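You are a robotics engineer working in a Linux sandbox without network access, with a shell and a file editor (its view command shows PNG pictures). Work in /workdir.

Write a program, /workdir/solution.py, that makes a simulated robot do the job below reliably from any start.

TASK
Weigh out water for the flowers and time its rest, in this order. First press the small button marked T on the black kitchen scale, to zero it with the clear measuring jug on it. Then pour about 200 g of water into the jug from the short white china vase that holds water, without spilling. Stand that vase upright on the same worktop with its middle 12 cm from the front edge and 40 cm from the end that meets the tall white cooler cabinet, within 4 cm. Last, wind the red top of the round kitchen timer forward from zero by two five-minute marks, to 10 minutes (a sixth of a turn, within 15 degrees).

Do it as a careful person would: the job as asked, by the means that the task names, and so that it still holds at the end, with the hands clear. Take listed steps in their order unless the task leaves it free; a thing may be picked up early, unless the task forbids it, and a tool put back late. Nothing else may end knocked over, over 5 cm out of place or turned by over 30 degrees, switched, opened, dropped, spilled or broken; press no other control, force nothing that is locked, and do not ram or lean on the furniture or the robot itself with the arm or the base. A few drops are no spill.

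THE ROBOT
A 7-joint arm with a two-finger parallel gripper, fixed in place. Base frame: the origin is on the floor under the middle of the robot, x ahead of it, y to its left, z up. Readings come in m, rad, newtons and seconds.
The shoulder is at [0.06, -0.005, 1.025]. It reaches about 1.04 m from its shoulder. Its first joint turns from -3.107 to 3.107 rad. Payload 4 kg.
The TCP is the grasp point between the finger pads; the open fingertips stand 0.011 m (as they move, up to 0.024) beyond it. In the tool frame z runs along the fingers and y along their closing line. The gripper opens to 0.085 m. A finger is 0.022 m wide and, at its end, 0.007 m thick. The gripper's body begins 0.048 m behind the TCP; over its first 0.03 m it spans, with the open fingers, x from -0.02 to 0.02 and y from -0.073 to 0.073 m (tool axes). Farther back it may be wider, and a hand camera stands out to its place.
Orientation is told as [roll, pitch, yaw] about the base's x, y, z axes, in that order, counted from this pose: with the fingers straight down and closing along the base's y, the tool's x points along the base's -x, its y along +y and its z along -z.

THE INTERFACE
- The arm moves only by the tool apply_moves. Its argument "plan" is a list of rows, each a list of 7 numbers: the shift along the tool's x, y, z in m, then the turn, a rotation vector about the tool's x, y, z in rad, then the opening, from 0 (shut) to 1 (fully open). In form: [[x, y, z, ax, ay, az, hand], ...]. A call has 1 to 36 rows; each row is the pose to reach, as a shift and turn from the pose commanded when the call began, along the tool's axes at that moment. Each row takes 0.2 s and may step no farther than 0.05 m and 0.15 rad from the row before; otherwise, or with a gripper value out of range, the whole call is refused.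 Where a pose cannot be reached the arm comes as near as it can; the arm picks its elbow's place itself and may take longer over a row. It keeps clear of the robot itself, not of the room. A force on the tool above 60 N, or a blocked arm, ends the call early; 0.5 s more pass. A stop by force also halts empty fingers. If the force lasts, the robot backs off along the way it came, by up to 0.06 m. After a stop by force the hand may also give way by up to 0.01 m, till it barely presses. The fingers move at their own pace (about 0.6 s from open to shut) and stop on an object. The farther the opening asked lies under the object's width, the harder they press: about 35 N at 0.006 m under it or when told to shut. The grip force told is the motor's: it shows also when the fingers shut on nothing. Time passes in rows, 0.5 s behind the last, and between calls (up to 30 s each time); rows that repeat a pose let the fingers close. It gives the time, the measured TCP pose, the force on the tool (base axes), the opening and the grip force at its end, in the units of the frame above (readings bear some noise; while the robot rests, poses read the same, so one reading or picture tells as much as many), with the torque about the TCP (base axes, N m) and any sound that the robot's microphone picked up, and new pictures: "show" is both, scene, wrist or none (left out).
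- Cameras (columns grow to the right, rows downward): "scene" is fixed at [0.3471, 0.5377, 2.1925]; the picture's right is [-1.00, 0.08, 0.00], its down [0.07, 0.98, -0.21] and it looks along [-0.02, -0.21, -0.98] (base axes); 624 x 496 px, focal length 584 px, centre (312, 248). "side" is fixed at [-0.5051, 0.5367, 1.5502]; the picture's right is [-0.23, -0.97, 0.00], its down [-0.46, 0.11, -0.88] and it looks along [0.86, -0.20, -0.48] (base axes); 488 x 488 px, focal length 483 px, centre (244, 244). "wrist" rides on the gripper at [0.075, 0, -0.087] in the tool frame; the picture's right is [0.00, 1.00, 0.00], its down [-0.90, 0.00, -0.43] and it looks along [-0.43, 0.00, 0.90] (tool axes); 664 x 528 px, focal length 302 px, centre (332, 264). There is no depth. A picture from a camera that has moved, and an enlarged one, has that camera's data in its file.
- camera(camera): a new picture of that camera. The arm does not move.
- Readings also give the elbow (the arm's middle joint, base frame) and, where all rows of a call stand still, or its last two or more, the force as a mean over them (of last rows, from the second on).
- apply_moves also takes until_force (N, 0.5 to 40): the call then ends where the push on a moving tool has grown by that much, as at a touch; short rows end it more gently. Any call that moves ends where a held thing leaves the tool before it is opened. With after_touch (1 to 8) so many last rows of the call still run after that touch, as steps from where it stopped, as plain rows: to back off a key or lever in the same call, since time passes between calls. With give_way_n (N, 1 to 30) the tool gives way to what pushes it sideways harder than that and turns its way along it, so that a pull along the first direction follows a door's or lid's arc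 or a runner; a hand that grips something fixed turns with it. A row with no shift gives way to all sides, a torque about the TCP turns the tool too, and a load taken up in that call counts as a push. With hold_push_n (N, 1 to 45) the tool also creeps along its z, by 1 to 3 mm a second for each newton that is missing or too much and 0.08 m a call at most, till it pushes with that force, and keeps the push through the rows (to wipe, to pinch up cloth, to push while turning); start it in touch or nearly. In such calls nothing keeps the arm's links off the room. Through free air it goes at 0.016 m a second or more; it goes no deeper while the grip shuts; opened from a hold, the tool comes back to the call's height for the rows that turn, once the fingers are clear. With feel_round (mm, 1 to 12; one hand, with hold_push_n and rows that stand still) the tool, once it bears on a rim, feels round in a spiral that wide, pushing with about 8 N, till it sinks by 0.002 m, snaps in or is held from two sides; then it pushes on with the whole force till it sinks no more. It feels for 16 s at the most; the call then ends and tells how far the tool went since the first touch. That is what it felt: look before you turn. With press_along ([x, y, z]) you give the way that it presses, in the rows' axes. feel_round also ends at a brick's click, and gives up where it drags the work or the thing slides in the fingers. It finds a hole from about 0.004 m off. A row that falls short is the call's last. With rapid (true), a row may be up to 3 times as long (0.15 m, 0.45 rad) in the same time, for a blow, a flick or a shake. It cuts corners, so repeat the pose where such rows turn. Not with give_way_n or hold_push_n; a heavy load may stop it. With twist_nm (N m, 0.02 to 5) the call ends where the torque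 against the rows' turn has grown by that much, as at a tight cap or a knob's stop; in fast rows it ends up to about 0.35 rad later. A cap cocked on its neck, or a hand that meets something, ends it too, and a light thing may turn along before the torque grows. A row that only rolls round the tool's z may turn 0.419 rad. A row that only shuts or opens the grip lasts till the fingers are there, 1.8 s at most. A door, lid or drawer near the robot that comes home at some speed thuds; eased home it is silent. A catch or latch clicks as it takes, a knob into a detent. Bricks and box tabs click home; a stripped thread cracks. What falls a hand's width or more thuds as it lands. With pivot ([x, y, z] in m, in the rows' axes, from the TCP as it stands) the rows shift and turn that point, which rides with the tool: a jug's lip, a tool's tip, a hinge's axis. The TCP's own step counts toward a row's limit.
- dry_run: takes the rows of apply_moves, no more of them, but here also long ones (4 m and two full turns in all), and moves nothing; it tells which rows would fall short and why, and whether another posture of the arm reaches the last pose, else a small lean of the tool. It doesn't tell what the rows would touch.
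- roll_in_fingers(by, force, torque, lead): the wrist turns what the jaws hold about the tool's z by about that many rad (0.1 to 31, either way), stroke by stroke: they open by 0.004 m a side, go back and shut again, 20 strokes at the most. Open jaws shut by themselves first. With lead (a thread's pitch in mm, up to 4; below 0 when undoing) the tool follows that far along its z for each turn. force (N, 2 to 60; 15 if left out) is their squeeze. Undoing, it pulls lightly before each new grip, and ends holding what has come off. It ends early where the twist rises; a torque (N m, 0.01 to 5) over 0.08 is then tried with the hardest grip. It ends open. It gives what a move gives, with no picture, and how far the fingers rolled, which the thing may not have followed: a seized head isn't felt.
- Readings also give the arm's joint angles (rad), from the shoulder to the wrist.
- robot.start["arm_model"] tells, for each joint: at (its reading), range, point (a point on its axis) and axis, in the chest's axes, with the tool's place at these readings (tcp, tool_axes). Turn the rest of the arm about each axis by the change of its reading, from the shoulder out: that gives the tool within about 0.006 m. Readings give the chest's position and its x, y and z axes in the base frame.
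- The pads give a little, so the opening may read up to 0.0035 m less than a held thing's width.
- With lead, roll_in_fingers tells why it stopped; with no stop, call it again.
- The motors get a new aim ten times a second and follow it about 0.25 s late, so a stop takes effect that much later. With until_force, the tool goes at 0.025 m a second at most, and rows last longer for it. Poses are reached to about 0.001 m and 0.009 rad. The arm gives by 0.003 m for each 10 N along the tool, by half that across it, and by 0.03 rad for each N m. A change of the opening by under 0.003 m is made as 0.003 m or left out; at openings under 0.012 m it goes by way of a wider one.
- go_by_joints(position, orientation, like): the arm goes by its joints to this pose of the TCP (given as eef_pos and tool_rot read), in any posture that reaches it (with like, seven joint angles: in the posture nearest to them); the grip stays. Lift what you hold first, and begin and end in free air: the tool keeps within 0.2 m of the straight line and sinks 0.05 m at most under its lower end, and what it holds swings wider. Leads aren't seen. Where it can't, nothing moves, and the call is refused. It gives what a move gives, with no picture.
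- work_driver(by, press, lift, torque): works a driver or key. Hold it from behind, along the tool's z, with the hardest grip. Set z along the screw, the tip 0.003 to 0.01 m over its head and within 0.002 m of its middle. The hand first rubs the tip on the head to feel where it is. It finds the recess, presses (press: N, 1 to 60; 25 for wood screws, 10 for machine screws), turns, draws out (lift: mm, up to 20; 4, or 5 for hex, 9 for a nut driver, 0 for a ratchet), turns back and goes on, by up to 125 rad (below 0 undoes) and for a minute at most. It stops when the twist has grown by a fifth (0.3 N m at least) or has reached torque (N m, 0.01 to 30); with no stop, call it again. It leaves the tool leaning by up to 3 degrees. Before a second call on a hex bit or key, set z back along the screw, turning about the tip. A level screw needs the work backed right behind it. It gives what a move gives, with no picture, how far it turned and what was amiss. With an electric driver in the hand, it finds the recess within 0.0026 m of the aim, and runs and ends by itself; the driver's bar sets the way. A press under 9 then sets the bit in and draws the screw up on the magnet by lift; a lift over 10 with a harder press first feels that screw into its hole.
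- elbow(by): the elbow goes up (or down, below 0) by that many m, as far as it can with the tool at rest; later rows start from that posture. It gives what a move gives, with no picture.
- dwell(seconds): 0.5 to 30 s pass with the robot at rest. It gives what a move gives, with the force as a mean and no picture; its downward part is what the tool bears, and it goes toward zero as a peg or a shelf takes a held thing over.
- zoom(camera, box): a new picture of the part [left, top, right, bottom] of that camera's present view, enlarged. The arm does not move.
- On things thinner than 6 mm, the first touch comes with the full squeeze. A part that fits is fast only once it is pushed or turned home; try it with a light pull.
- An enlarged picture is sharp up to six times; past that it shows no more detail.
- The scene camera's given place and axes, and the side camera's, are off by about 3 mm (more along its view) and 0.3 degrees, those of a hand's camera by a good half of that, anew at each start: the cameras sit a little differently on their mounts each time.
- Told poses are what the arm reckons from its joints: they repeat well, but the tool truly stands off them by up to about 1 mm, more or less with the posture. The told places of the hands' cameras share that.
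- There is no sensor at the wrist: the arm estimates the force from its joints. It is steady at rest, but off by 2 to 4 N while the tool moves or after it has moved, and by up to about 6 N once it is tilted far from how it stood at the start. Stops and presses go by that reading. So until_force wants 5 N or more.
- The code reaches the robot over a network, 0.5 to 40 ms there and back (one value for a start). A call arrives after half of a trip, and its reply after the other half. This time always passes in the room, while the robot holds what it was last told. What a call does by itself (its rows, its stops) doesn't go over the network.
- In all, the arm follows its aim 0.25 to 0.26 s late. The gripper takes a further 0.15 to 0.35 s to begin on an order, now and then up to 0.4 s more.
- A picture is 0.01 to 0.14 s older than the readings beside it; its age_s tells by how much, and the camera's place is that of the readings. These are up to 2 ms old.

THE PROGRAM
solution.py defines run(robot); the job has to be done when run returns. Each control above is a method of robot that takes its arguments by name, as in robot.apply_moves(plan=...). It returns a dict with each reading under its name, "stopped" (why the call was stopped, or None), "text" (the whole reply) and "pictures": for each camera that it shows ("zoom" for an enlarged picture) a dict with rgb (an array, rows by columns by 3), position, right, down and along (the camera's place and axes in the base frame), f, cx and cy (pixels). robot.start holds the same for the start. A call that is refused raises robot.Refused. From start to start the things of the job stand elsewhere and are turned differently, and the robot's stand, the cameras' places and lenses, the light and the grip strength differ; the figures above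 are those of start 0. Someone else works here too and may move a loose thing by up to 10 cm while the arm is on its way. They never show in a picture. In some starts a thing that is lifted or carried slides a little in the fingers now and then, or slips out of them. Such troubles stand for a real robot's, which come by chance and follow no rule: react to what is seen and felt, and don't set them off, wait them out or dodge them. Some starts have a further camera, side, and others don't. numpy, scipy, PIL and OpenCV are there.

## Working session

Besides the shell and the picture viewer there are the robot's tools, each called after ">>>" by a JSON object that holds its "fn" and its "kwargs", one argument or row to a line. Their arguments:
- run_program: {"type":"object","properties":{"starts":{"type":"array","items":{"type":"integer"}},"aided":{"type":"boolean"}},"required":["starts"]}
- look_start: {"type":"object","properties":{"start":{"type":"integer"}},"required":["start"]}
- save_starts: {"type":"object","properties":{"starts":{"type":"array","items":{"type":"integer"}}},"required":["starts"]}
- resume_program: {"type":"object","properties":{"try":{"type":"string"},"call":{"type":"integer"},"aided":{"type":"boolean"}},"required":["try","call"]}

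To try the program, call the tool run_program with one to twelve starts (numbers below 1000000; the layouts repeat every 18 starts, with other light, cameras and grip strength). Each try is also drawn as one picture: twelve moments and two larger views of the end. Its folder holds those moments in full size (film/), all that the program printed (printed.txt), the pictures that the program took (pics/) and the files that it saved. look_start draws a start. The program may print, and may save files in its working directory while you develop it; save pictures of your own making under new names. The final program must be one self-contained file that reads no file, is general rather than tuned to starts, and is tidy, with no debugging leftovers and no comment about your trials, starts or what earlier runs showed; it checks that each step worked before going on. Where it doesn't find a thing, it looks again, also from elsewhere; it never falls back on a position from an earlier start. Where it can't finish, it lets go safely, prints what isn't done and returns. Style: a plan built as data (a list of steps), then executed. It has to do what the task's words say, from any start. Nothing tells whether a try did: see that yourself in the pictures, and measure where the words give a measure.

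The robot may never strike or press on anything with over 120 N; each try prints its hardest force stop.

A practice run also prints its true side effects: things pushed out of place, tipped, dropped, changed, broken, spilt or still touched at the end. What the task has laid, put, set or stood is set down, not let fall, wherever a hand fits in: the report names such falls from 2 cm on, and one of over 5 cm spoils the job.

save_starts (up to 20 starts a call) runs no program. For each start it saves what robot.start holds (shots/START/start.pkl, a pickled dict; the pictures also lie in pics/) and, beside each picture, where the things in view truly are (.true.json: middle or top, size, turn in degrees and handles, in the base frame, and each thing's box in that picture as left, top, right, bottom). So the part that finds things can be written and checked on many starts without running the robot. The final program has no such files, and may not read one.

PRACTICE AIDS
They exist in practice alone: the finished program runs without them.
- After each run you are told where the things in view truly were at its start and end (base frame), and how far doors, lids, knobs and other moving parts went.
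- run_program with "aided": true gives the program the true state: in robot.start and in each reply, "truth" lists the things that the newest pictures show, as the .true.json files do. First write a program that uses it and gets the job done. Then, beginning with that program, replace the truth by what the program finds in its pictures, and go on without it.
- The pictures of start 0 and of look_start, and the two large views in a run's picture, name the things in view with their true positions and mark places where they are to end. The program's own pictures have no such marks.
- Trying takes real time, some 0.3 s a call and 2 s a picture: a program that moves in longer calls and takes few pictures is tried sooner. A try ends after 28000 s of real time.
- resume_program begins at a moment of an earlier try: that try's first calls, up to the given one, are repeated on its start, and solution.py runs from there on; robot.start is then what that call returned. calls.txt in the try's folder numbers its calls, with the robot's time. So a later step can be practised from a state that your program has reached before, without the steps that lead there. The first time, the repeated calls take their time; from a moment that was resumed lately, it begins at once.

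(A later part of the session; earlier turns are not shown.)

```bash
cd /workdir && cat src/c2_find.py src/c3_dial.py
```

```text
# ---------------------------------------------------------------- finding things

ROUND = heading(np.arange(0, 360, 10))


def rectangle_sides(size, count):
    """Points along the sides of a rectangle, short of its corners, and the outward direction at each."""
    outward = np.repeat(heading(np.array([0, 90, 180, 270])), count, 0)
    along = np.cross(Z, outward) * np.tile(np.linspace(-0.8, 0.8, count), 4)[:, None]
    return (outward + along) * [*size / 2, 0], outward


def scale_score(view, shade, guesses, gap):
    """For each x, y and turn: how well a dark slab with a lit display shows there."""
    spins = Rotation.from_euler("z", guesses[:, 2:], degrees=True).as_matrix().swapaxes(1, 2)
    middles = np.c_[guesses[:, :2], np.full(len(guesses), SCALE_TOP)][:, None]
    points, outward = rectangle_sides(SCALE_SIZE, 10)
    inside, outside = view.outline(middles + points @ spins, outward @ spins, WORKTOP_Z, SCALE_TOP, gap)
    slab = view.excess(shade, outside, inside, 0.6).mean(1)
    points, outward = rectangle_sides(DISPLAY_SIZE, 5)
    inside, outside = (middles + (DISPLAY_ON_SCALE + points + side * min(gap, 0.003) * outward) @ spins for side in (-1, 1))
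    return 0.6 * slab + 0.4 * view.excess(shade, inside, outside, 0.6).mean(1)


def scale_guesses(view, shade):
    """The likeliest x, y and turn of the scale anywhere in the picture."""
    step = 0.005
    points = sheet(pose(place=[*view.eye[:2], SCALE_TOP]), [1.3, 1.3], step)
    level, seen = view.sample(shade, points), view.holds(points)
    around, guesses = sheet(SAME, [0.17, 0.17], step), []
    for angle in range(0, 360, 10):
        on_scale = around @ turn(Z, angle)
        beyond = (abs(on_scale[..., :2]) - SCALE_SIZE / 2).max(-1)
        lit = (abs(on_scale - DISPLAY_ON_SCALE)[..., :2] < DISPLAY_SIZE / 2).all(-1)
        parts = ((beyond > 0) & (beyond < 0.025), (beyond < 0) & ~lit, lit)
        pattern = sum(weight * part / part.sum() for weight, part in zip((1, -1.5, 0.5), parts))
        fit = cv2.filter2D(level, -1, np.float32(pattern)) * seen
        guesses.append([fit.max(), *points.reshape(-1, 3)[fit.argmax(), :2], angle])
    return np.array(sorted(guesses, reverse=True))[:8, 1:]


def find_scale(view, near=None):
    """The pose of the scale's top, or None."""
    shade = view.shade()
    guesses = scale_guesses(view, shade) if near is None else [[*near[:2, 3], bearing(near[:, 0])]]
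    fits = []
    for guess in guesses:
        guess, _ = best_fit(lambda grid: scale_score(view, shade, grid, 0.008), guess, [0.018, 0.018, 7], 2)
        gap = max(0.0015, 1.2 * view.depth(np.r_[guess[:2], SCALE_TOP]) / view.f)
        fits.append(best_fit(lambda grid: scale_score(view, shade, grid, gap), guess, [0.005, 0.005, 2.5]))
    (x, y, angle), score = max(fits, key=lambda fit: fit[1])
    SCORES.append(score)
    if score > 0.55:
        return pose(turn(Z, angle), [x, y, SCALE_TOP])
    return None if near is None else find_scale(view)


def edge_profile(view, colours, frame, scale, reach):
    """Distances along a frame's x, and for each how much of a line across it shows as an edge."""
    points = sheet(frame @ pose(place=[0.25, sum(reach) / 2, 0]), [0.18, (reach[1] - reach[0]) / 2], 0.003)
    beside = (abs(carried(np.linalg.inv(scale), points)[..., :2]) - SCALE_SIZE / 2).max(-1)
    seen = view.holds(points) & (beside > 0.018)
    level = cv2.blur(view.sample(colours, points), (1, 11))
    rise = np.gradient(level, axis=1) * 2
    strength = np.hypot(rise.mean(2) / 0.1, rise.std(2) / 0.015)
    return carried(np.linalg.inv(frame), points[0])[:, 0], (np.tanh(strength) ** 2 * seen).sum(0) / max(seen.sum(0).max(), 60)


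def find_corner(view, scale):
    """The worktop's frame, from the first long straight edges in front of the scale and to its right."""
    colours = np.log(cv2.GaussianBlur(view.rgb, (0, 0), 0.7) + 8)
    middle = shifted(scale, (WORKTOP_Z - SCALE_TOP) * Z)

    def profiles(angle):
        return [edge_profile(view, colours, middle @ pose(turn(Z, angle + side)), scale, reach)
                for side, reach in ((0, (-0.1, 0.25)), (-90, (-0.4, 0.08)))]

    def sharpness(angle):
        return sum((shares - median_filter(shares, 9)).max() for _, shares in profiles(angle))

    angle = max(np.arange(-18, 19, 1.5), key=sharpness)
    angle = max(angle + np.linspace(-1, 1, 9), key=sharpness)
    edges = []
    for distances, shares in profiles(angle):
        shares = shares - median_filter(shares, 9)
        peaks, _ = find_peaks(shares, height=0.3)
        PROF.append((distances, shares))
        SCORES.append(shares[peaks[0]] if len(peaks) else 0)
        if not len(peaks):
            return None
        top = slice(peaks[0] - 1, peaks[0] + 2)
        edges.append(np.average(distances[top], weights=np.maximum(shares[top], 0)))
    return middle @ pose(turn(Z, angle)) @ pose(place=[edges[0], -edges[1], -WORKTOP_Z])


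def find_round(score, near, step, least):
    """The place on the worktop, or close to near, where a round thing scores best; None if under least."""
    middle, half_size = ([-0.5, 0.3], [0.48, 0.28]) if near is None else (near, [0.035, 0.035])
    grid = sheet(pose(place=[*middle, 0]), half_size, step)[..., :2]
    scores = np.array([score(row) for row in grid])
    place, best = best_fit(score, grid.reshape(-1, 2)[scores.argmax()], [step, step], 2)
    SCORES.append(best)
    return place if best > least else None


def circles(places, radius, z):
    return np.c_[places, np.full(len(places), z)][:, None] + radius * ROUND


def find_jug(view, scale):
    """The jug's place, from its foot, which shows lighter than the scale under it."""
    shade = view.shade(1.0)

    def score(places):
        inside, outside = (circles(places, JUG_FOOT_RADIUS + gap, SCALE_TOP) for gap in (-0.002, 0.003))
        return view.excess(shade, inside, outside, 0.12).mean(1)

    return find_round(score, carried(scale, [0, 0.018, 0])[:2], 0.003, 0.4)


def rim_score(view, shade, circle):
    """How well a light rim round a darker hollow shows; circle gives its points for a radius."""
    rim = circle(VASE_RADIUS - VASE_WALL / 2)
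    inner = view.excess(shade, rim, circle(VASE_RADIUS - 1.5 * VASE_WALL), 0.15)
    outer = view.excess(shade, rim, circle(VASE_RADIUS + 0.5 * VASE_WALL), 0.15)
    return (0.7 * inner + 0.3 * abs(outer) * (inner > 0)).mean(1)


def find_vase(view, near=None):
    shade = view.shade()
    return find_round(lambda places: rim_score(view, shade, lambda radius: circles(places, radius, VASE_TOP)), near, 0.003, 0.4)


def find_coloured(view, channel, radius, low, high, near):
    """The place of an upright round thing that has a strong colour from low to high."""
    tint = view.tint(channel)

    def score(places, gap):
        inside, outside = view.outline(circles(places, radius, low), ROUND, low, high, gap)
        core = view.sample(tint, circles(places, radius / 2, high))
        return view.excess(tint, inside, outside, 0.3).mean(1) * (core > 0.15).mean(1)

    place = find_round(lambda places: score(places, 0.006), near, 0.006, 0.4)
    if place is None:
        return None
    return best_fit(lambda places: score(places, 0.002), place, [0.005, 0.005])[0]


def find_timer(view, near=None):
    return find_coloured(view, 0, TIMER_RADIUS - 0.0005, TIMER_TOP - 0.011, TIMER_TOP - 0.004, near)


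def find_tin(view, near=None):
    return find_coloured(view, 1, TIN_RADIUS - 0.001, WORKTOP_Z, TIN_TOP - 0.008, near)


def find_held_vase(view, tool, hold):
    """The tool's pose in the held vase's frame, from its rim and outline in the hand's picture, or None."""
    shade = view.shade(1.2)
    eye = carried(hold @ np.linalg.inv(tool), view.eye)
    graze = np.degrees(np.arccos(min(1, VASE_RADIUS / np.hypot(*eye[:2]))))
    outward = heading(bearing(eye) + graze * np.r_[[-1] * 8, np.linspace(-1, 1, 16), [1] * 8])
    depths = VASE_HEIGHT * np.r_[np.linspace(0.3, 0.95, 8), [1] * 16, np.linspace(0.3, 0.95, 8)][:, None]
    body = (VASE_RADIUS - depths * np.tan(np.radians(VASE_FLARE))) * outward - depths * Z

    def slid(slides):
        moves = np.tile(SAME, (len(slides), 1, 1))
        moves[:, :3, :3] = Rotation.from_euler("xy", slides[:, 1:], degrees=True).as_matrix()
        moves[:, 2, 3] = slides[:, 0]
        return moves @ np.linalg.inv(hold)

    def score(slides):
        frames = tool @ slid(slides)

        def edge(points, gap):
            sides = [(points + side * gap) @ frames[:, :3, :3].swapaxes(1, 2) + frames[:, None, :3, 3] for side in (1, -1)]
            return view.excess(shade, *sides, 0.2)

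        inner, outer = (edge(radius * ROUND, 0.001 * ROUND) for radius in (VASE_RADIUS - RW, VASE_RADIUS - RO))
        fit = inner.mean(1) + 0.5 * abs(outer).mean(1) + abs(edge(body, 0.002 * outward)).mean(1)
        return fit - PR * abs(slides[:, 1:]).sum(1)

    slide, best = best_fit(score, np.array([0.004, 0, 0]), [0.014, 3, 6], 2, 13)
    SCORES.append(best)
    return np.linalg.inv(slid(slide[None])[0]) if best > 0.3 else None


RW, RO, PR = 0.0042, 0.0005, 0.01
SCORES = []
PROF = []


# ---------------------------------------------------------------- reading the timer

def number_image(minutes):
    image = np.zeros((50, 120), np.float32)
    digits = str(minutes)
    for place, digit in enumerate(digits):
        left = 58 + 36 * place - 18 * len(digits)
        image[:, left:left + 40] += sign_image(SIGNS[digit])[:50]
    return image


def read_dial(view, timer):
    """The bearings of the dial's zero mark and of the pointer on the base, each None where it can't be told."""
    bearings = bearing(view.eye[:2] - timer) + np.arange(-62, 62, 0.218)
    ring = np.r_[timer, 0] + (TIMER_RADIUS - 0.0003) * heading(bearings)

    def band(image, high, low):
        return view.sample(image, ring + np.arange(high, low, -0.000112)[:, None, None] * Z)

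    ink = -band(cv2.GaussianBlur(view.rgb[..., 0], (0, 0), 1.0), TIMER_SEAM + 0.0185, TIMER_SEAM + 0.0085)
    numbers = (0, 10, 20, 40, 50)
    fits = np.array([cv2.matchTemplate(ink, number_image(number), cv2.TM_CCOEFF_NORMED).max(0) for number in numbers])
    best, column = np.unravel_index(fits.argmax(), fits.shape)
    rival = np.delete(fits, best, 0)[:, max(0, column - 25):column + 25].max()
    SCORES.append((fits.max(), fits.max() - rival))
    zero = bearings[column + 60] - 6 * numbers[best] if fits.max() > 0.7 and fits.max() - rival > 0.05 else None
    red = band(view.tint(0), TIMER_SEAM + 0.001, TIMER_SEAM - 0.004).mean(0) > 0.3
    return zero, bearings[red].mean() if 8 < red.sum() < 40 else None
```

```bash
cd /workdir && cat src/d_hand.py
```

```text
# ---------------------------------------------------------------- moving the robot

class Hand:
    """The robot's controls, in the worktop's frame."""

    def __init__(self, robot):
        self.robot = robot
        self.reading = robot.start
        self.opening = FULL_OPENING
        self.use_frame(SAME)

    def use_frame(self, to_base):
        self.to_base, self.from_base = to_base, np.linalg.inv(to_base)
        self.aim = self.tool()

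    def tool(self):
        rotation = Rotation.from_euler("xyz", self.reading["tool_rot"]).as_matrix() @ TOOL_AT_ZERO
        return self.from_base @ pose(rotation, self.reading["eef_pos"])

    def joints(self):
        return np.array(self.reading["joint angles"])

    def width(self):
        return self.reading["grip_width"]

    def upward_force(self):
        return self.reading["ft_force"][2]

    def call(self, control, **arguments):
        try:
            reply = getattr(self.robot, control)(**arguments)
        except self.robot.Refused as refusal:
            raise Trouble(f"{control} was refused: {refusal}") from None
        if "eef_pos" in reply:
            self.reading = reply
        return reply

    def wait(self, seconds):
        self.call("dwell", seconds=seconds)

    def settle(self, goal, reply, touching=False):
        """Takes in how a move ended. Returns whether it ended at a touch."""
        distance, angle = apart(self.tool(), goal)
        self.aim = goal if distance < 0.003 and angle < 1.5 and not reply["stopped"] else self.tool()
        if reply["stopped"]:
            if touching and "as much as was asked" in reply["stopped"]:
                return True
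            raise Trouble(f"a move was stopped: {reply['stopped']}")
        if distance > 0.02 or angle > 5:
            raise Trouble("a move fell short")
        return False

    def send(self, poses, **options):
        steps = np.linalg.inv(self.aim) @ np.array(poses)
        turns = Rotation.from_matrix(steps[:, :3, :3]).as_rotvec()
        rows = np.c_[steps[:, :3, 3], turns, np.full(len(steps), self.opening / FULL_OPENING)]
        reply = self.call("apply_moves", plan=rows.tolist(), **options)
        return self.settle(poses[-1], reply, "until_force" in options)

    def follow(self, keys, hold=SAME, speed=0.12, spin=24, **options):
        """Leads the frame that the tool rides in through the keys, easing in and out of each."""
        frame, legs = self.aim @ np.linalg.inv(hold), []
        for key in keys:
            distance, angle = apart(frame @ hold, key @ hold)
            rows = max(1, int(np.ceil(1.3 * max(distance / speed, angle / spin) / ROW_SECONDS)))
            pieces = int(np.ceil(rows / MAX_ROWS))
            time = np.linspace(0, 1, int(np.ceil(rows / pieces)) + 1)[1:]
            for piece in range(pieces):
                legs.append([part @ hold for part in blend(frame, key, (piece + time ** 2 * (3 - 2 * time)) / pieces)])
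            frame = key
        poses = []
        for leg in legs:
            if len(poses) + len(leg) > MAX_ROWS:
                self.send(poses, **options)
                poses = []
            poses += leg
        self.send(poses, **options)

    def feel(self, goal, force, step=0.004):
        """Goes slowly straight to the goal. Returns whether a touch ended the move."""
        count = int(np.clip(np.ceil(apart(self.aim, goal)[0] / step), 1, MAX_ROWS))
        return self.send(blend(self.aim, goal, np.arange(1, count + 1) / count), until_force=force)

    def grip(self, opening):
        self.opening = opening
        reply = self.call("apply_moves", plan=[[0, 0, 0, 0, 0, 0, opening / FULL_OPENING]])
        self.settle(self.aim, reply)

    def swing(self, goal, posture):
        in_base = self.to_base @ goal
        angles = Rotation.from_matrix(in_base[:3, :3] @ TOOL_AT_ZERO).as_euler("xyz")
        reply = self.call("go_by_joints", position=in_base[:3, 3].tolist(), orientation=angles.tolist(),
                          like=posture.tolist())
        self.settle(goal, reply)

    def view(self, camera):
        return View(self.call("camera", camera=camera)["pictures"][camera], self.from_base)

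    def close_up(self, camera, view, point, radius):
        """An enlarged picture round a point, or None if the camera's view does not hold that point."""
        if not view.holds(point):
            return None
        middle, half = view.project(point), max(radius * view.f / view.depth(point), 30)
        box = np.r_[np.maximum(middle - half, 0), np.minimum(middle + half, view.size)]
        reply = self.call("zoom", camera=camera, box=[int(side) for side in box])
        return View(reply["pictures"]["zoom"], self.from_base)
```

```bash
cd /workdir && cat src/e_job.py
```

```text
# ---------------------------------------------------------------- the job

class Job:
    """The steps of the job, and what is known about the things."""

    def __init__(self, robot):
        self.start = robot.start
        self.hand = Hand(robot)
        self.planner = None
        self.fixed = {}
        self.scale = self.jug = self.vase = self.timer = None
        self.hold = self.pinch = None
        self.trail = []
        self.grams = self.weighed_tilt = 0
        self.pointer = None
        self.wound = self.strokes = 0

    # ---- getting about and looking

    def travel(self, options):
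        """Takes the arm to the beginning of the best way that it can get to, and returns that way."""
        hand, planner = self.hand, self.planner
        for _, way, posture, _ in options[:8]:
            route = planner.route(hand.joints(), posture, hand.opening)
            if route is None:
                continue
            stops = np.vstack([planner.strides(a, b) for a, b in zip([hand.joints()] + route, route)])
            tools = [*planner.arm.forward(stops)[0][:-1], way.keys[0] @ way.hold]
            for tool, stop in zip(tools, stops):
                hand.swing(tool, stop)
            return way
        raise Trouble("there is no clear way for the arm")

    def approach(self, ways, **options):
        return self.travel(self.planner.starts(self.hand.joints(), ways, self.hand.opening, **options) if ways else [])

    def look_at(self, points, eyes, name=None):
        """A picture of the points from one of the eyes, or None if none can be had."""
        eyes = [eye for eye in eyes if name is None or self.planner.sees(np.array(eye), points, name)]
        ways = look_ways(points, eyes)
        options = self.planner.starts(self.hand.joints(), ways, self.hand.opening) if ways else []
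        if not options:
            return None
        self.travel(options)
        return self.hand.view("wrist")

    def views(self):
        """Pictures of the worktop: from the fixed cameras, then from the hand at one place after another."""
        for camera in self.fixed:
            yield self.hand.view(camera)
        for x in (-0.55, -0.7, -0.35):
            yield self.look_at([x, 0.27, WORKTOP_Z], [[x + shift, 0.08, 1.3] for shift in (-0.05, 0, 0.05)])

    def seek(self, name, find):
        for view in self.views():
            place = view and find(view)
            if place is not None:
                return place
        raise Trouble(f"the {name} is not to be seen")

    def note_scale(self, scale):
        self.scale = scale
        corners = carried(scale, [[x * SCALE_SIZE[0] / 2, y * SCALE_SIZE[1] / 2, 0] for x in (-1, 1) for y in (-1, 1)])
        self.planner.boxes["scale"] = (*corners.min(0)[:2], 0, *corners.max(0))

    def note_jug(self, place):
        self.jug, spout = place, self.scale[:2, 0]
        self.planner.note("jug", place, JUG_RIM_RADIUS, JUG_TOP)
        self.planner.note("jug spout", place + (JUG_SPOUT - 0.012) * spout, 0.012, JUG_TOP)
        self.planner.note("jug handle", place - 0.085 * spout, 0.018, JUG_TOP - 0.01)

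    def note_vase(self, place):
        self.vase = place
        self.planner.note("vase", place, VASE_RADIUS, VASE_TOP)

    def note_timer(self, place):
        self.timer = place
        self.planner.note("timer", place, TIMER_RADIUS, TIMER_TOP)

    def note_surroundings(self, view):
        """Takes in the things that the arm or the vase might run into."""
        timer = find_timer(view)
        if timer is not None:
            self.note_timer(timer)
        for name, place, radius, top in find_clutter(view):
            self.planner.note(name, place, radius, top)

    def take_corner(self, view, scale):
        """Puts the frame at the worktop's corner. Returns whether that corner is seen."""
        corner = find_corner(view, scale)
        if corner is None:
            return False
        self.hand.use_frame(self.hand.to_base @ corner)
        self.planner = Planner(self.start, self.hand.from_base)
        self.fixed = {camera: View(picture, self.hand.from_base)
                      for camera, picture in self.start["pictures"].items() if camera != "wrist"}
        self.note_scale(np.linalg.inv(corner) @ scale)
        self.note_jug(self.scale[:2, 3])
        return True

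    def look_at_scale(self):
        """Finds the scale from close by. Returns the picture and the scale's pose."""
        for shift in ([0, -0.09], [-0.08, -0.12], [-0.14, -0.03]):
            points = carried(self.scale, [BUTTON_ON_SCALE, [0, 0.08, 0], [-0.08, -0.09, 0]])
            view = self.look_at(points, [[*(self.scale[:2, 3] + shift), 1.26]])
            scale = view and find_scale(view, self.scale)
            if scale is not None:
                return view, scale
        raise Trouble("the scale is not to be seen from close by")

    def weigh(self):
        """What the display shows to any camera, or None."""
        display = carried(self.scale, DISPLAY_ON_SCALE)
        for camera in [*self.fixed, "wrist"]:
            view = self.hand.close_up(camera, self.fixed.get(camera) or self.hand.view(camera), display, 0.06)
            grams = read_display(view, self.scale) if view else None
            if grams is not None:
                return grams
        return None

    # ---- handling the vase

    def vase_frame(self):
        return self.hand.aim @ np.linalg.inv(self.hold)

    def carry(self, keys, strict=True, **pace):
        """Leads the vase through the keys, and after each looks how it sits in the fingers."""
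        hand = self.hand
        for key in keys:
            if apart(self.vase_frame(), key)[0] < 0.0005 and apart(self.vase_frame(), key)[1] < 0.05:
                continue
            hand.follow([key], self.hold, **{"speed": 0.08, "spin": 14, **pace})
            if hand.width() < 0.002:
                self.hold, self.trail = None, []
                raise Trouble("the vase has left the fingers")
            seen = find_held_vase(hand.view("wrist"), hand.tool(), self.hold)
            if seen is not None and np.greater(apart(seen, self.hold), (0.004, 2.5)).any():
                self.hold = seen
            if strict and (self.hold[2, 3] > -0.012 or apart(self.hold, self.pinch)[1] > 8):
                raise Trouble("the vase has slid in the fingers")

    def best_pours(self, joints, fetches):
        """For each fetch, ended at its joints, the best way to pour and its cost."""
        pours = [pour_ways(self.jug, fetch.keys[-1], fetch.hold) for fetch in fetches]
        corners = [DISPLAY_ON_SCALE + [x * 0.027, y * 0.01, 0] for x in (-1, 1) for y in (-1, 1)]
        watch = (self.fixed["scene"].eye, carried(self.scale, corners), 4)
        costs, _ = self.planner.rate(np.repeat(joints, len(pours[0]), 0), sum(pours, []), 0.006,
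                                     ignore=["vase"], vase=True, watch=watch)
        return [(row.min(), ways[row.argmin()]) for row, ways in zip(costs.reshape(len(pours), -1), pours)]

    def fetch_options(self, destination, leans, to_pour):
        options = self.planner.starts(self.hand.joints(), fetch_ways(self.vase, destination, leans), RIM_OPENING,
                                      ignore=["vase"], vase=True)
        if not to_pour or not options:
            return options
        kinds = {}
        for option in options:
            kinds.setdefault((option[1].hold.tobytes(), *np.round(option[3][[2, 6]] / 0.4)), option)
        options = list(kinds.values())[:30]
        pours = self.best_pours([option[3] for option in options], [option[1] for option in options])
        options = [(cost + more, *rest) for (cost, *rest), (more, _) in zip(options, pours) if np.isfinite(more)]
        return sorted(options, key=lambda option: option[0])

    def take_vase(self, destination, to_pour=False):
        """Brings the vase to the destination. One that is hard to get at is stood there and taken anew."""
        self.note_vase(self.seek("vase", find_vase))
        self.hand.grip(RIM_OPENING)
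        options = self.fetch_options(destination, [0, -8, 8], to_pour)
        if not options or options[0][0] > (10 if to_pour else 6):
            self.fetch(self.fetch_options(destination, [0, -15, 15, -30, 30], False))
            self.set_down()
            options = self.fetch_options(destination, [0, -8, 8], to_pour)
        return self.fetch(options)

    def fetch(self, options):
        """Pinches the vase's rim and carries it along the best of the options, which it returns."""
        hand = self.hand
        way = self.travel(options)
        view = hand.view("wrist")
        self.note_surroundings(view)
        self.note_vase(self.confirm("vase", find_vase(view, self.vase), self.vase, 0.02))
        hand.follow([vase_upright(self.vase, PINCH_DEPTH + 0.035, way.choice)], way.hold)
        self.note_vase(self.confirm("vase", find_vase(hand.view("wrist"), self.vase), self.vase, 0.006))
        standing = vase_upright(self.vase, 0, way.choice)
        if hand.feel(standing @ way.hold, 7):
            raise Trouble("the fingers met something on the way to the vase's rim")
        hand.grip(0.013)
        hand.grip(0)
        if not 0.002 < hand.width() < 0.014:
            raise Trouble("the fingers missed the vase's wall")
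        self.hold, self.pinch, self.trail = way.hold, way.hold, []
        self.carry([shifted(standing, (way.keys[2][2, 3] - VASE_TOP) * Z)], speed=0.03)
        self.carry(way.keys[3:])
        return way

    @staticmethod
    def confirm(name, seen, expected, tolerance):
        if seen is None or np.linalg.norm(seen - expected) > tolerance:
            raise Trouble(f"the {name} is not where it was")
        return seen

    def back_from_jug(self):
        while self.trail:
            self.carry(self.trail[-1:], strict=False)
            self.trail.pop()

    def set_down(self):
        """Lowers the vase until the worktop bears it, and lets go."""
        hand = self.hand
        place, azimuth = self.vase_frame()[:2, 3], bearing(self.vase_frame()[:, 0])
        self.carry([vase_upright(place, CARRY_LIFT, azimuth)], strict=False)
        if not hand.feel(vase_upright(place, -0.012, azimuth) @ self.hold, 5, step=0.002):
            raise Trouble("the vase did not touch down")
        hand.grip(0.013)
        hand.grip(RIM_OPENING)
        self.hold = None
        self.note_vase(place)
        hand.follow([hovering(shifted(hand.aim, 0.06 * Z))], speed=0.06)

    def free_spot(self):
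        """The goal, or a spot close to it that leaves the hand more room at the timer."""
        if self.timer is None:
            return VASE_GOAL
        away = VASE_GOAL - self.timer
        distance = np.linalg.norm(away) + 1e-6
        return VASE_GOAL + away / distance * np.clip(0.17 - distance, 0, 0.02)

    def peek(self):
        """Backs the vase off until a camera sees the display, reads it, and brings the vase back."""
        grams, passed = None, []
        while grams is None and self.trail:
            self.carry(self.trail[-1:])
            passed.append(self.trail.pop())
            grams = self.weigh()
        if grams is None:
            raise Trouble("the display can't be read")
        for key in reversed(passed):
            self.carry([key])
            self.trail.append(key)
        return grams

    def settled_weight(self):
        """The scale's reading once the stream has died down, or None if no camera sees it."""
        grams = self.grams
        for _ in range(4):
            self.hand.wait(2.0)
            before, grams = grams, self.weigh()
            if grams is None or grams - before <= 2 or not 0.75 * WATER_GRAMS < grams < WATER_GRAMS:
                break
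        return grams

    # ---- handling the timer

    def read_timer(self):
        """Looks at the timer from close by and takes in how far its dial is wound, if its marks tell."""
        for radius, sides in ((0.22, (-120, -90, -60)), (0.17, range(-180, 1, 30))):
            middle = np.r_[self.timer, TIMER_SEAM]
            view = self.look_at(middle, [[*(self.timer + radius * heading(side)[:2]), 1.22] for side in sides], "timer")
            if view is None:
                continue
            self.note_timer(self.confirm("timer", find_timer(view, self.timer), self.timer, 0.03))
            zero = read_dial(self.hand.close_up("wrist", view, middle, 0.06), self.timer)
            if zero is not None:
                if self.strokes and self.pointer is not None:
                    self.wound = wrapped(self.pointer - zero)
                self.pointer = zero + self.wound
                return

    def turn_dial(self, angle):
        """Grips the dial, presses the timer down so that its base stays, and turns by the angle or a part of it."""
        hand = self.hand
        options = []
        for ways in dial_ways(self.timer, angle):
            options += self.planner.starts(hand.joints(), ways, FULL_OPENING, ignore=["timer"])
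            options.sort(key=lambda option: option[0])
            if options and options[0][0] < 2.5:
                break
        choice = self.travel(options).choice
        self.note_timer(self.confirm("timer", find_timer(hand.view("wrist"), self.timer), self.timer, 0.02))
        hand.follow(dial_keys(self.timer, *choice)[1:2])
        self.note_timer(self.confirm("timer", find_timer(hand.view("wrist"), self.timer), self.timer, 0.008))
        keys = dial_keys(self.timer, *choice)
        self.trail = keys[:2]
        if hand.feel(keys[2], 7):
            raise Trouble("the fingers met something on the way to the dial")
        hand.grip(2 * TIMER_RADIUS - 0.011)
        if abs(hand.width() - 2 * TIMER_RADIUS) > 0.005:
            raise Trouble("the fingers missed the dial")
        press = {"hold_push_n": 13, "press_along": (-hand.aim[2, :3]).tolist()}
        hand.send([hand.aim] * 6, **press)
        axis, before = pose(place=carried(hand.aim, 0.008 * Z)), hand.tool()
        try:
            hand.follow([axis @ pose(turn(Z, -choice[2]))], np.linalg.inv(axis) @ hand.aim, spin=18, **press)
        finally:
            self.strokes += 1
            self.wound += wrapped(bearing(before[:, 1]) - bearing(hand.tool()[:, 1])) - 2
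        self.trail = keys[:-3:-1]
        self.withdraw(FULL_OPENING)

    def withdraw(self, opening):
        """Opens the fingers and takes the empty hand back along its trail."""
        self.hand.grip(opening)
        trail, self.trail = self.trail, []
        if trail:
            self.hand.follow(trail[::-1])

    # ---- the steps

    def survey(self):
        """Finds the scale and the worktop's corner, first from afar and then from close by."""
        hand = self.hand
        for attempt in range(3):
            if self.planner:
                break
            if attempt:
                inward = np.r_[np.subtract(self.start["chest position"][:2], hand.aim[:2, 3]), 0]
                hand.follow([shifted(hand.aim, 0.13 * inward + 0.03 * Z)])
            for camera in self.start["pictures"]:
                view = hand.view(camera)
                scale = find_scale(view)
                if scale is not None and self.take_corner(view, scale):
                    break
        if not self.planner:
            raise Trouble("the scale on its worktop is not to be seen")
        if not self.take_corner(*self.look_at_scale()):
            raise Trouble("the worktop's corner is not to be seen")
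        self.note_surroundings(hand.view("scene"))

    def zero_scale(self):
        hand = self.hand
        hand.grip(0)
        way = self.approach(press_ways(self.scale), ignore=["scale"])
        scale = find_scale(hand.view("wrist"), self.scale)
        if scale is None or apart(scale, self.scale)[0] > 0.01:
            self.note_scale(self.look_at_scale()[1])
            raise Trouble("the scale has moved")
        over, above, pressed = press_keys(self.scale, *way.choice)
        hand.follow([above])
        hand.feel(pressed, 9, step=0.002)
        hand.follow([above, over])
        view, scale = self.look_at_scale()
        self.note_scale(scale)
        jug = find_jug(view, scale)
        if jug is None:
            raise Trouble("the jug is not to be seen on the scale")
        self.note_jug(jug)
        if self.weigh() != 0:
            raise Trouble("the scale does not show zero")

    def pour(self):
        """Tilts the vase over the jug bit by bit, and reads the scale in between."""
        fetch = self.take_vase(np.array([self.jug[0] - 0.21, 0.09]), to_pour=True)
        (cost, way), = self.best_pours([self.hand.joints()], [fetch])
        if not np.isfinite(cost):
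            raise Trouble("there is no clear way to the jug")
        self.trail = [way.keys[0]]
        for key in way.keys[1:4]:
            self.carry([key])
            self.trail.append(key)
        tilt, azimuth = way.choice
        self.weighed_tilt = max(self.weighed_tilt, tilt)
        while self.grams < WATER_GRAMS - 5:
            if tilt > 92:
                raise Trouble("the vase is empty")
            limit = self.weighed_tilt + max(0.3, 0.85 * (WATER_GRAMS - self.grams) / GRAMS_PER_DEGREE)
            tilt = min(limit, max(tilt, self.weighed_tilt) + 5.5)
            self.carry([vase_over(self.jug, tilt, azimuth)], spin=3.5)
            grams = self.settled_weight()
            if grams is None and tilt == limit:
                grams = self.peek()
            if grams is not None:
                self.grams, self.weighed_tilt = grams, tilt
        self.back_from_jug()
        self.grams = self.weigh() or self.grams
        print(f"The scale shows {self.grams} g.")

    def stand_vase(self):
        spot = self.free_spot()
        if self.hold is None:
            self.take_vase(spot)
        frame = self.vase_frame()
        ways = [Way([frame, vase_upright(spot, frame[2, 3] - VASE_TOP, azimuth), vase_upright(spot, 0, azimuth)],
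                    self.hold, 0.004 * abs(azimuth)) for azimuth in range(-60, 61, 20)]
        costs, _ = self.planner.rate(np.tile(self.hand.joints(), (len(ways), 1)), ways, RIM_OPENING,
                                     ignore=["vase"], vase=True)
        if not np.isfinite(costs.min()):
            raise Trouble("there is no clear way to the vase's place")
        self.carry(ways[costs.argmin()].keys[1:2], strict=False)
        self.set_down()
        seen = find_vase(self.hand.view("wrist"), spot)
        self.note_vase(self.seek("vase", find_vase) if seen is None else seen)
        miss = np.linalg.norm(self.vase - VASE_GOAL)
        if miss > 0.03:
            raise Trouble("the vase stands off its place")
        print(f"The vase stands {100 * miss:.1f} cm from its place.")

    def wind_timer(self):
        """Turns the dial stroke by stroke, and reads its marks before and after each."""
        self.hand.grip(FULL_OPENING)
        self.note_timer(self.seek("timer", find_timer))
        for _ in range(6):
            self.read_timer()
            if abs(TIMER_TURN - self.wound) < 7:
                print(f"The timer's dial is wound by {self.wound:.0f} degrees.")
                return
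            self.turn_dial(TIMER_TURN - self.wound + 2)
        raise Trouble("the dial does not follow the fingers")

    def let_go(self):
        """Stands the vase down if it is held, frees the fingers and lifts the hand over the things."""
        hand = self.hand
        try:
            if self.hold is not None:
                self.back_from_jug()
                self.set_down()
            elif self.planner and hand.aim[2, 3] < HOVER_Z - 0.005:
                self.withdraw(FULL_OPENING if hand.opening > RIM_OPENING else RIM_OPENING)
                hand.follow([hovering(hand.aim)], speed=0.06)
        except Trouble as trouble:
            print(f"While letting go: {trouble}.")

    def attempt(self, step):
        for _ in range(step.tries):
            try:
                step.action(self)
                return True
            except Trouble as trouble:
                print(f"Could not {step.words}: {trouble}.")
                self.let_go()
        return False


Step = namedtuple("Step", "words action tries")

PLAN = [
    Step("find the scale on its worktop", Job.survey, 3),
    Step("zero the scale", Job.zero_scale, 4),
    Step("pour the water", Job.pour, 5),
    Step("stand the vase in its place", Job.stand_vase, 4),
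    Step("wind the timer", Job.wind_timer, 5),
]


def run(robot):
    job = Job(robot)
    for number, step in enumerate(PLAN):
        if not job.attempt(step):
            print("Not done: " + "; ".join(left.words for left in PLAN[number:]) + ".")
            return
    print("The job is done.")
```

```bash
cd /workdir && cat dev/aid.py && cat mock.py && cat lib.py lg.py ds.py && cat t3.py t7.py && ls runs runs/* | head -60
```

```text
# ======== development only: truth in place of the detectors, and a log of all pictures
import pickle,time,json
import builtins
_TR=open('trace.txt','w')
def print(*a):
    builtins.print(*a,file=_TR,flush=True)
    if not str(a[0]).startswith(' '): builtins.print(*a)
LOG=[];STATE={'truth':{},'all':{},'hand':None,'n':0}
USE_TRUTH=set('@USE@'.split(','))
_call=Hand.call
def call(self,control,**a):
    STATE['hand']=self;STATE['n']+=1
    r=_call(self,control,**a)
    if r.get('pictures') and 'truth' in r:
        tr=r['truth'];tr=tr['things'] if isinstance(tr,dict) else tr
        STATE['truth']={t['name']:t for t in tr};STATE['all'].update(STATE['truth'])
    for cam,p in (r.get('pictures') or {}).items():
        q={k:v for k,v in p.items() if k!='rgb'};q['png']=cv2.imencode('.png',np.ascontiguousarray(p['rgb']))[1]
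        LOG.append(dict(n=STATE['n'],cam=a.get('camera'),kind=control,pic=q,truth=STATE['truth'],all=dict(STATE['all']),tool=self.to_base@self.tool(),to_base=self.to_base,uses=[],opening=self.opening,hold=JOB[0].hold))
    if 'eef_pos' in r:
        print('  #%d %s t=%.1f tcp'%(STATE['n'],control,r['time_s']),self.tool()[:3,3].round(3),'w',r['grip_width'],'F',np.round(r['ft_force'],1),'T',np.round(r['wrist_torque'],2),'q',np.round(r['joint angles'],2),r['stopped'] or '',[l for l in r['text'].split('\n') if 'heard' in l or 'short' in l] or '')
    return r
Hand.call=call
JOB=[None]
_init=Job.__init__
def init(self,robot):
    _init(self,robot);JOB[0]=self;STATE['hand']=self.hand
    tr=robot.start.get('truth',[]);tr=tr['things'] if isinstance(tr,dict) else tr
    STATE['all'].update({t['name']:t for t in tr})
Job.__init__=init
def _xy(name):
    t=STATE['all'].get(name)
    return None if t is None else carried(STATE['hand'].from_base,t['centre'])[:2]
def _scale_base():
    A=STATE['all']
    if 'kitchen scale' in A:
        t=A['kitchen scale'];return pose(turn(Z,t['yaw']),[*t['centre'][:2],SCALE_TOP])
    if 'measuring jug' in A:
        t=A['measuring jug'];return pose(turn(Z,t['yaw']-180),[*t['centre'][:2],SCALE_TOP])@pose(place=[.015,-.018,0])
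def t_scale(view,near=None): return STATE['hand'].from_base@_scale_base()
def t_corner(view,scale):
    if 'W' not in STATE: STATE['W']=_scale_base()@pose(place=[.15,-.16,-SCALE_TOP])
    return STATE['hand'].from_base@STATE['W']
def t_jug(view,scale): return _xy('measuring jug')+.015*scale[:2,0]
def t_vase(view,near=None): return _xy('china posy vase')
def t_timer(view,near=None): return _xy('dial')
def t_clutter(view): return [('tin',[-.39,.42],.056,.998),('knob',[-.39,.42],.012,1.02)]
def wrap(name):
    real=globals().get('find_'+name);true=globals()['t_'+name]
    def f(view,*a):
        t=true(view,*a) if STATE['all'] else None
        g=t if name in USE_TRUTH else real(view,*a)
        LOG[-1]['uses'].append((name,a,t,g))
        if name!='clutter':
            s=lambda v: None if v is None else (v.round(4) if v.ndim==1 else (v[:2,3].round(4),round(bearing(v[:,0]),1)))
            print('     find',name,LOG[-1]['cam'],s(g),'' if g is t else ('true',s(t)))
        elif g is not t: print('     clutter',[(c[0],np.round(c[1],3)) for c in g])
        return g
    globals()['find_'+name]=f
for _n in('scale','corner','jug','vase','timer','clutter'):wrap(_n)
_read=read_display
def read_display(view,scale):
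    g=_read(view,scale);LOG[-1]['uses'].append(('display',(scale,),None,g));print('     display',LOG[-1]['cam'],g)
    v=STATE['truth'].get('china posy vase')
    return g
_travel=Job.travel
def travel(self,options):
    w=_travel(self,options);o=[o for o in options if o[1] is w][0];print('   way',w.choice,'cost %.2f'%o[0],'own %.2f'%w.cost,'of',len(options),'planned q',o[2].round(2));return w
Job.travel=travel
_bp=Job.best_pours
def best_pours(self,j,f):
    t=time.process_time();r=_bp(self,j,f);print('   pours %.1fs'%(time.process_time()-t),[(round(c,2),w.choice) for c,w in sorted(r,key=lambda x:x[0])[:3]]);return r
Job.best_pours=best_pours
def t_held_vase(view,tool,hold):
    t=STATE['truth'].get('china posy vase')
    if not t: return None
    F=tool@np.linalg.inv(hold);c=carried(STATE['hand'].from_base,t['centre'])
    from scipy.optimize import least_squares
    def mv(p): return tool@pose(turn(Y,p[2])@turn(X,p[3]),[p[0],0,p[1]])@np.linalg.inv(hold)
    def res(p):
        G=mv(p);top=G[2,3]+.048*np.hypot(G[2,0],G[2,1]);foot=carried(G,[0,0,-.16])[2]-.04*np.hypot(G[2,0],G[2,1])
        return np.r_[carried(G,[0,0,-.08])-c,.002*(np.degrees(np.arccos(min(1,G[2,2])))-t['tilt']),.2*p[0],.0001*p[2],.0001*p[3]]
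    p=least_squares(res,[0,0,0.1,0.1],x_scale=[.01,.01,5,5]).x
    N=tool@np.linalg.inv(JOB[0].pinch)
    print('     in hand',(carried(np.linalg.inv(N),c)-[0,0,-.08]).round(4),'tilt',t['tilt'],'cmd %.1f'%np.degrees(np.arccos(min(1,N[2,2]))),t['foot_top_z'])
    return np.linalg.inv(mv(p))@tool
_held=globals().get('find_held_vase')
def find_held_vase(view,tool,hold):
    t=t_held_vase(view,tool,hold) if STATE['all'] else None
    g=t if 'held' in USE_TRUTH else _held(view,tool,hold)
    LOG[-1]['uses'].append(('held',(tool,hold),t,g))
    if g is None: print('     held None')
    else: print('     held depth %.4f turned %.1f'%(-g[2,3],apart(g,JOB[0].pinch)[1]))
    return g
_dial=globals().get('read_dial')
def read_dial(view,timer):
    now=STATE['all'].get('dial',{}).get('now')
    g=(None if now is None else -now) if 'dial' in USE_TRUTH else _dial(view,timer)
    LOG[-1]['uses'].append(('dial',(timer,),now,g));print('     dial',g,'true now',now)
    return g
WATCH=@WATCH@
exec('''@EXTRA@''')
_run=run
def run(robot):
    try:_run(robot)
    finally: pickle.dump(dict(log=LOG,start={k:v for k,v in robot.start.items() if k!='pictures'}),open('log.pkl','wb'))
"""kinematic mock of the robot, with truth in place of pictures"""
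from lib import *
import time,io,contextlib
np.set_printoptions(precision=3,suppress=True,linewidth=170)
def go(i,dv=(0,0),dt=(0,0),verbose=False):
    g={};exec(open('/workdir/final.py').read(),g);G=type('G',(),g);globals().update(g)
    st=start(i);W=WF(i);Wi=np.linalg.inv(W);T=truth(i);arm=Arm(st,SAME)
    S=dict(q=np.array(st['joint angles']),w=.085,vase=carried(Wi,T['china posy vase']['centre'])[:2]+dv,timer=carried(Wi,T['dial']['centre'])[:2]+dt,g=0,t=0,gap=1,log=[])
    S['aim']=arm.forward(S['q'][None])[0][0]
    def reply(stopped=None):
        Tl=arm.forward(S['q'][None])[0][0]
        return {'eef_pos':Tl[:3,3],'tool_rot':Rotation.from_matrix(Tl[:3,:3]@TOOL_AT_ZERO).as_euler('xyz'),'joint angles':S['q'],'grip_width':S['w'],'ft_force':[0,0,0],'stopped':stopped,'text':''}
    class R:
        start=st
        class Refused(Exception):pass
        def apply_moves(s,plan,until_force=None,**k):
            A=S['aim'];assert len(plan)<=36;prev=np.eye(4)
            for r in plan:
                D=pose(Rotation.from_rotvec(r[3:6]).as_matrix(),r[:3]);d,a=apart(D,prev);prev=D;assert d<=.05 and a<=8.59,(d,a)
                S['aim']=A@D;S['q']=arm.reach(S['aim'][None],S['q'][None],4)[0][0];S['t']+=.2
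                L=Wi@S['aim'];o=r[6]*.085
                if until_force and job.hold is not None and (L@np.linalg.inv(job.hold))[2,3]<VASE_TOP: return reply('as much as was asked')
                if until_force and o==0 and L[2,3]<.953: return reply('as much as was asked')
            S['w']=max(o,.062 if L[2,3]<.99 and o>.04 else .006 if job.hold is not None or 1.0<L[2,3]<1.06 else 0)
            if job.hold is not None:
                F=L@np.linalg.inv(job.hold);S['vase']=F[:2,3];S['g']=max(S['g'],int((np.degrees(np.arccos(min(1,F[2,2])))-64)*15.7))
            S['t']+=.5;return reply()
        def go_by_joints(s,position,orientation,like):
            S['aim']=pose(Rotation.from_euler('xyz',orientation).as_matrix()@TOOL_AT_ZERO,position);q=arm.reach(S['aim'][None],np.array([like]),6)[0][0];S['t']+=abs(q-S['q']).max()*3+.5;S['q']=q;return reply()
        def dwell(s,seconds):S['t']+=seconds;return reply()
        def camera(s,camera):return {'pictures':{camera:st['pictures'][camera]}}
        def zoom(s,camera,box):return {'pictures':{'zoom':st['pictures'][camera]}}
    class V(View):
        def __init__(s,p,f): View.__init__(s,dict(p,rgb=p['rgb'][:8,:8]),f);s.size=np.array([600,500])
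    g['View']=V
    fb=lambda:job.hand.from_base@W
    g.update(find_scale=lambda v,n=None:fb()@pose(place=[-.15,.16,SCALE_TOP]),find_corner=lambda v,s:fb(),find_jug=lambda v,s:np.array([-.15,.178]),
      find_vase=lambda v,n=None:S['vase'],find_timer=lambda v,n=None:S['timer'],find_clutter=lambda v:[('tin',[-.39,.42],.056,.998),('knob',[-.39,.42],.012,1.02)],find_tin=lambda v,n=None:np.array([-.39,.42]),find_held_vase=lambda v,t,h:h,read_display=lambda v,s:S['g'],
      read_dial=lambda v,t:-job.wound)
    _tr=Job.travel
    def travel(self,o):
        w=_tr(self,o);c=[x for x in o if x[1] is w][0];S['log'].append(f"{w.choice}:{c[0]:.1f}"+('L' if abs(w.hold[0,2])+abs(w.hold[1,2])>.1 else ''));return w
    Job.travel=travel
    _bp=Job.best_pours
    def bp(self,j,f):
        r=_bp(self,j,f)
        if len(r)==1:S['log'].append(f"pour{r[0][1].choice}e{bearing(r[0][1].keys[2][:,0]):.0f}:{r[0][0]:.1f}")
        return r
    Job.best_pours=bp
    job=Job(R());g['Job']=lambda r:job;t=time.time();out=io.StringIO()
    with contextlib.redirect_stdout(out): g['run'](R())
    o=[l for l in out.getvalue().split('\n') if l and not l.startswith('The ')]
    print(i,np.round(dv,2),np.round(dt,2),'%.0fs cpu %.0f'%(S['t'],time.time()-t),' '.join(S['log']).replace('None:',''),o[:2],o[-1:] if len(o)>2 else '',flush=True)
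PT=0
def one(a): go(*a)
if __name__=='__main__':
    from multiprocessing import Pool
    jobs=eval(sys.argv[1]) if len(sys.argv)>1 else [(i,) for i in range(18)]
    with Pool(2) as p: p.map(one,jobs,1)
import sys,json,glob,os,pickle
import numpy as np,cv2
from tr import truth,start,WF
from mont import mont,save
def load(*names):
    g={}
    for n in names: exec(compile(open(f'/workdir/src/{n}.py').read(),f'/workdir/src/{n}.py','exec'),g)
    return g
def pic(f):
    p=json.load(open(f[:-4]+'.json'));p['rgb']=cv2.imread(f)[...,::-1];return p
def u8(a,lo=None,hi=None):
    lo=a.min() if lo is None else lo;hi=a.max() if hi is None else hi
    return np.clip((a-lo)/(hi-lo+1e-9)*255,0,255).astype(np.uint8)
from lib import *
def log(run):
    d=pickle.load(open(f'/workdir/runs/{run}/log.pkl','rb'))
    for e in d['log']:
        e['run']=run
    return d['log']
def picture(e):
    p=dict(e['pic']);p['rgb']=cv2.imdecode(p['png'],1);return p
from lg import *
import glob
def uses(name,runs='01[0-9]_*'):
    for r in sorted(glob.glob('/workdir/runs/'+runs)):
        if not os.path.exists(r+'/log.pkl'): continue
        for e in log(os.path.basename(r)):
            for u in e['uses']:
                if u[0]==name: yield e,u
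from ds import *
import time
globals().update(load('a_head','c0_view','c1_read','c2_find'))
S0=pose(place=[-.15,.16,SCALE_TOP])
def stats(tag,R):
    R=np.array(R,float);ok=np.isfinite(R[:,0]);print(tag,'n',len(R),'miss',(~ok).sum(),'mean',R[ok,:2].mean(0).round(1),'max',np.hypot(R[ok,0],R[ok,1]).max().round(1),'scores',np.percentile(R[:,2],[0,5,25,50,100]).round(2),flush=True)
def rec(g,t): return [*(1000*(g-t) if g is not None else [np.nan]*2),SCORES[-1]]
V=lambda e:View(picture(e),np.linalg.inv(e['to_base']))
what=sys.argv[1].split(',')
if 'jug' in what:
    stats('jug',[rec(find_jug(V(e),S0),u[2]) for e,u in uses('jug')])
    R=[];Q=[]
    for e,u in uses('held','01[12]_*'):
        F=u[1][0]@np.linalg.inv(u[1][1])
        if abs(F[0,3]+.36)<.005 and F[2,2]>.99 and (not Q or Q[-1]!=e['run']): Q.append(e['run']);R.append(rec(find_jug(V(e),S0),np.array([-.15,.178])))
    stats('jug staging',R)
    stats('jug scene',[rec(find_jug(V(e),S0),np.array([-.15,.178])) for e,u in uses('vase','01[12]_*') if e['cam']=='scene'])
for name,f in(('vase',find_vase),('timer',find_timer)):
  if name in what:
    R={}
    for e,u in uses(name):
        if u[2] is None: continue
        near=u[1][0]+[.008,-.005] if len(u[1]) else None;tn={'vase':'china posy vase','timer':'dial'}[name]
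        t=time.time();g=f(V(e),near);r=rec(g,u[2]);R.setdefault((e['cam'],near is None,tn in e['truth']),[]).append(r)
        if g is None and tn in e['truth'] or np.hypot(*r[:2])>(18 if e['cam']!='wrist' else 6): print('  ',name,e['run'],e['n'],e['cam'],near is None,np.round(r,2),u[2].round(2),'%.1fs'%(time.time()-t))
    for k in R:
        try: stats(f'{name} {k}',R[k])
        except ValueError: print(name,k,'all none',len(R[k]),np.max(R[k],0)[2])
if 'tin' in what:
    R={}
    for e,u in uses('timer'): R.setdefault((e['cam'],'lid' in e['truth']),[]).append(rec(find_tin(V(e)),np.array([-.39,.42])))
    for k in R:
        try: stats(f'tin {k}',R[k])
        except ValueError: print('tin',k,'all none',len(R[k]),np.max(R[k],0)[2])
from ds import *
globals().update(load('a_head','c0_view','c1_read','c2_find','c3_dial'))
V=lambda e:View(picture(e),np.linalg.inv(e['to_base']));ims=[]
for e,u in [*uses('dial','012_start21'),*uses('dial','012_start42')]:
    v=V(e);t=find_timer(v,u[1][0]);ims.append(cv2.resize(picture(e)['rgb'],(330,330),interpolation=cv2.INTER_AREA))
    ring=np.r_[t,0]+.0307*heading(bearing(v.eye[:2]-t)+np.arange(-62,62,.218));r=v.sample(v.tint(0),ring+np.arange(.939,.934,-.000112)[:,None,None]*Z).mean(0);print((r>.3).sum(),r.max(),v.rgb.shape)
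save('v/a.png',mont(ims,4))
runs:
002_start14
002_start6
003_start6
004_start0
005_start0
006_start0
007_start15
007_start6
008_start15
008_start6
009_start0
010_start1
010_start2
010_start3
010_start4
010_start5
010_start6
010_start7
010_start8
010_start9
011_start10
011_start14
011_start2
011_start7
011_start8
011_start9
012_start13
012_start14
012_start21
012_start29
012_start30
012_start33
012_start34
012_start35
012_start37
012_start42
012_start58
012_start59

runs/002_start14:
calls.txt
film
film.png
pics
printed.txt
solution.py
z.pkl

runs/002_start6:
calls.txt
film
film.png
pics
printed.txt
solution.py
z.pkl

runs/003_start6:
calls.txt
```

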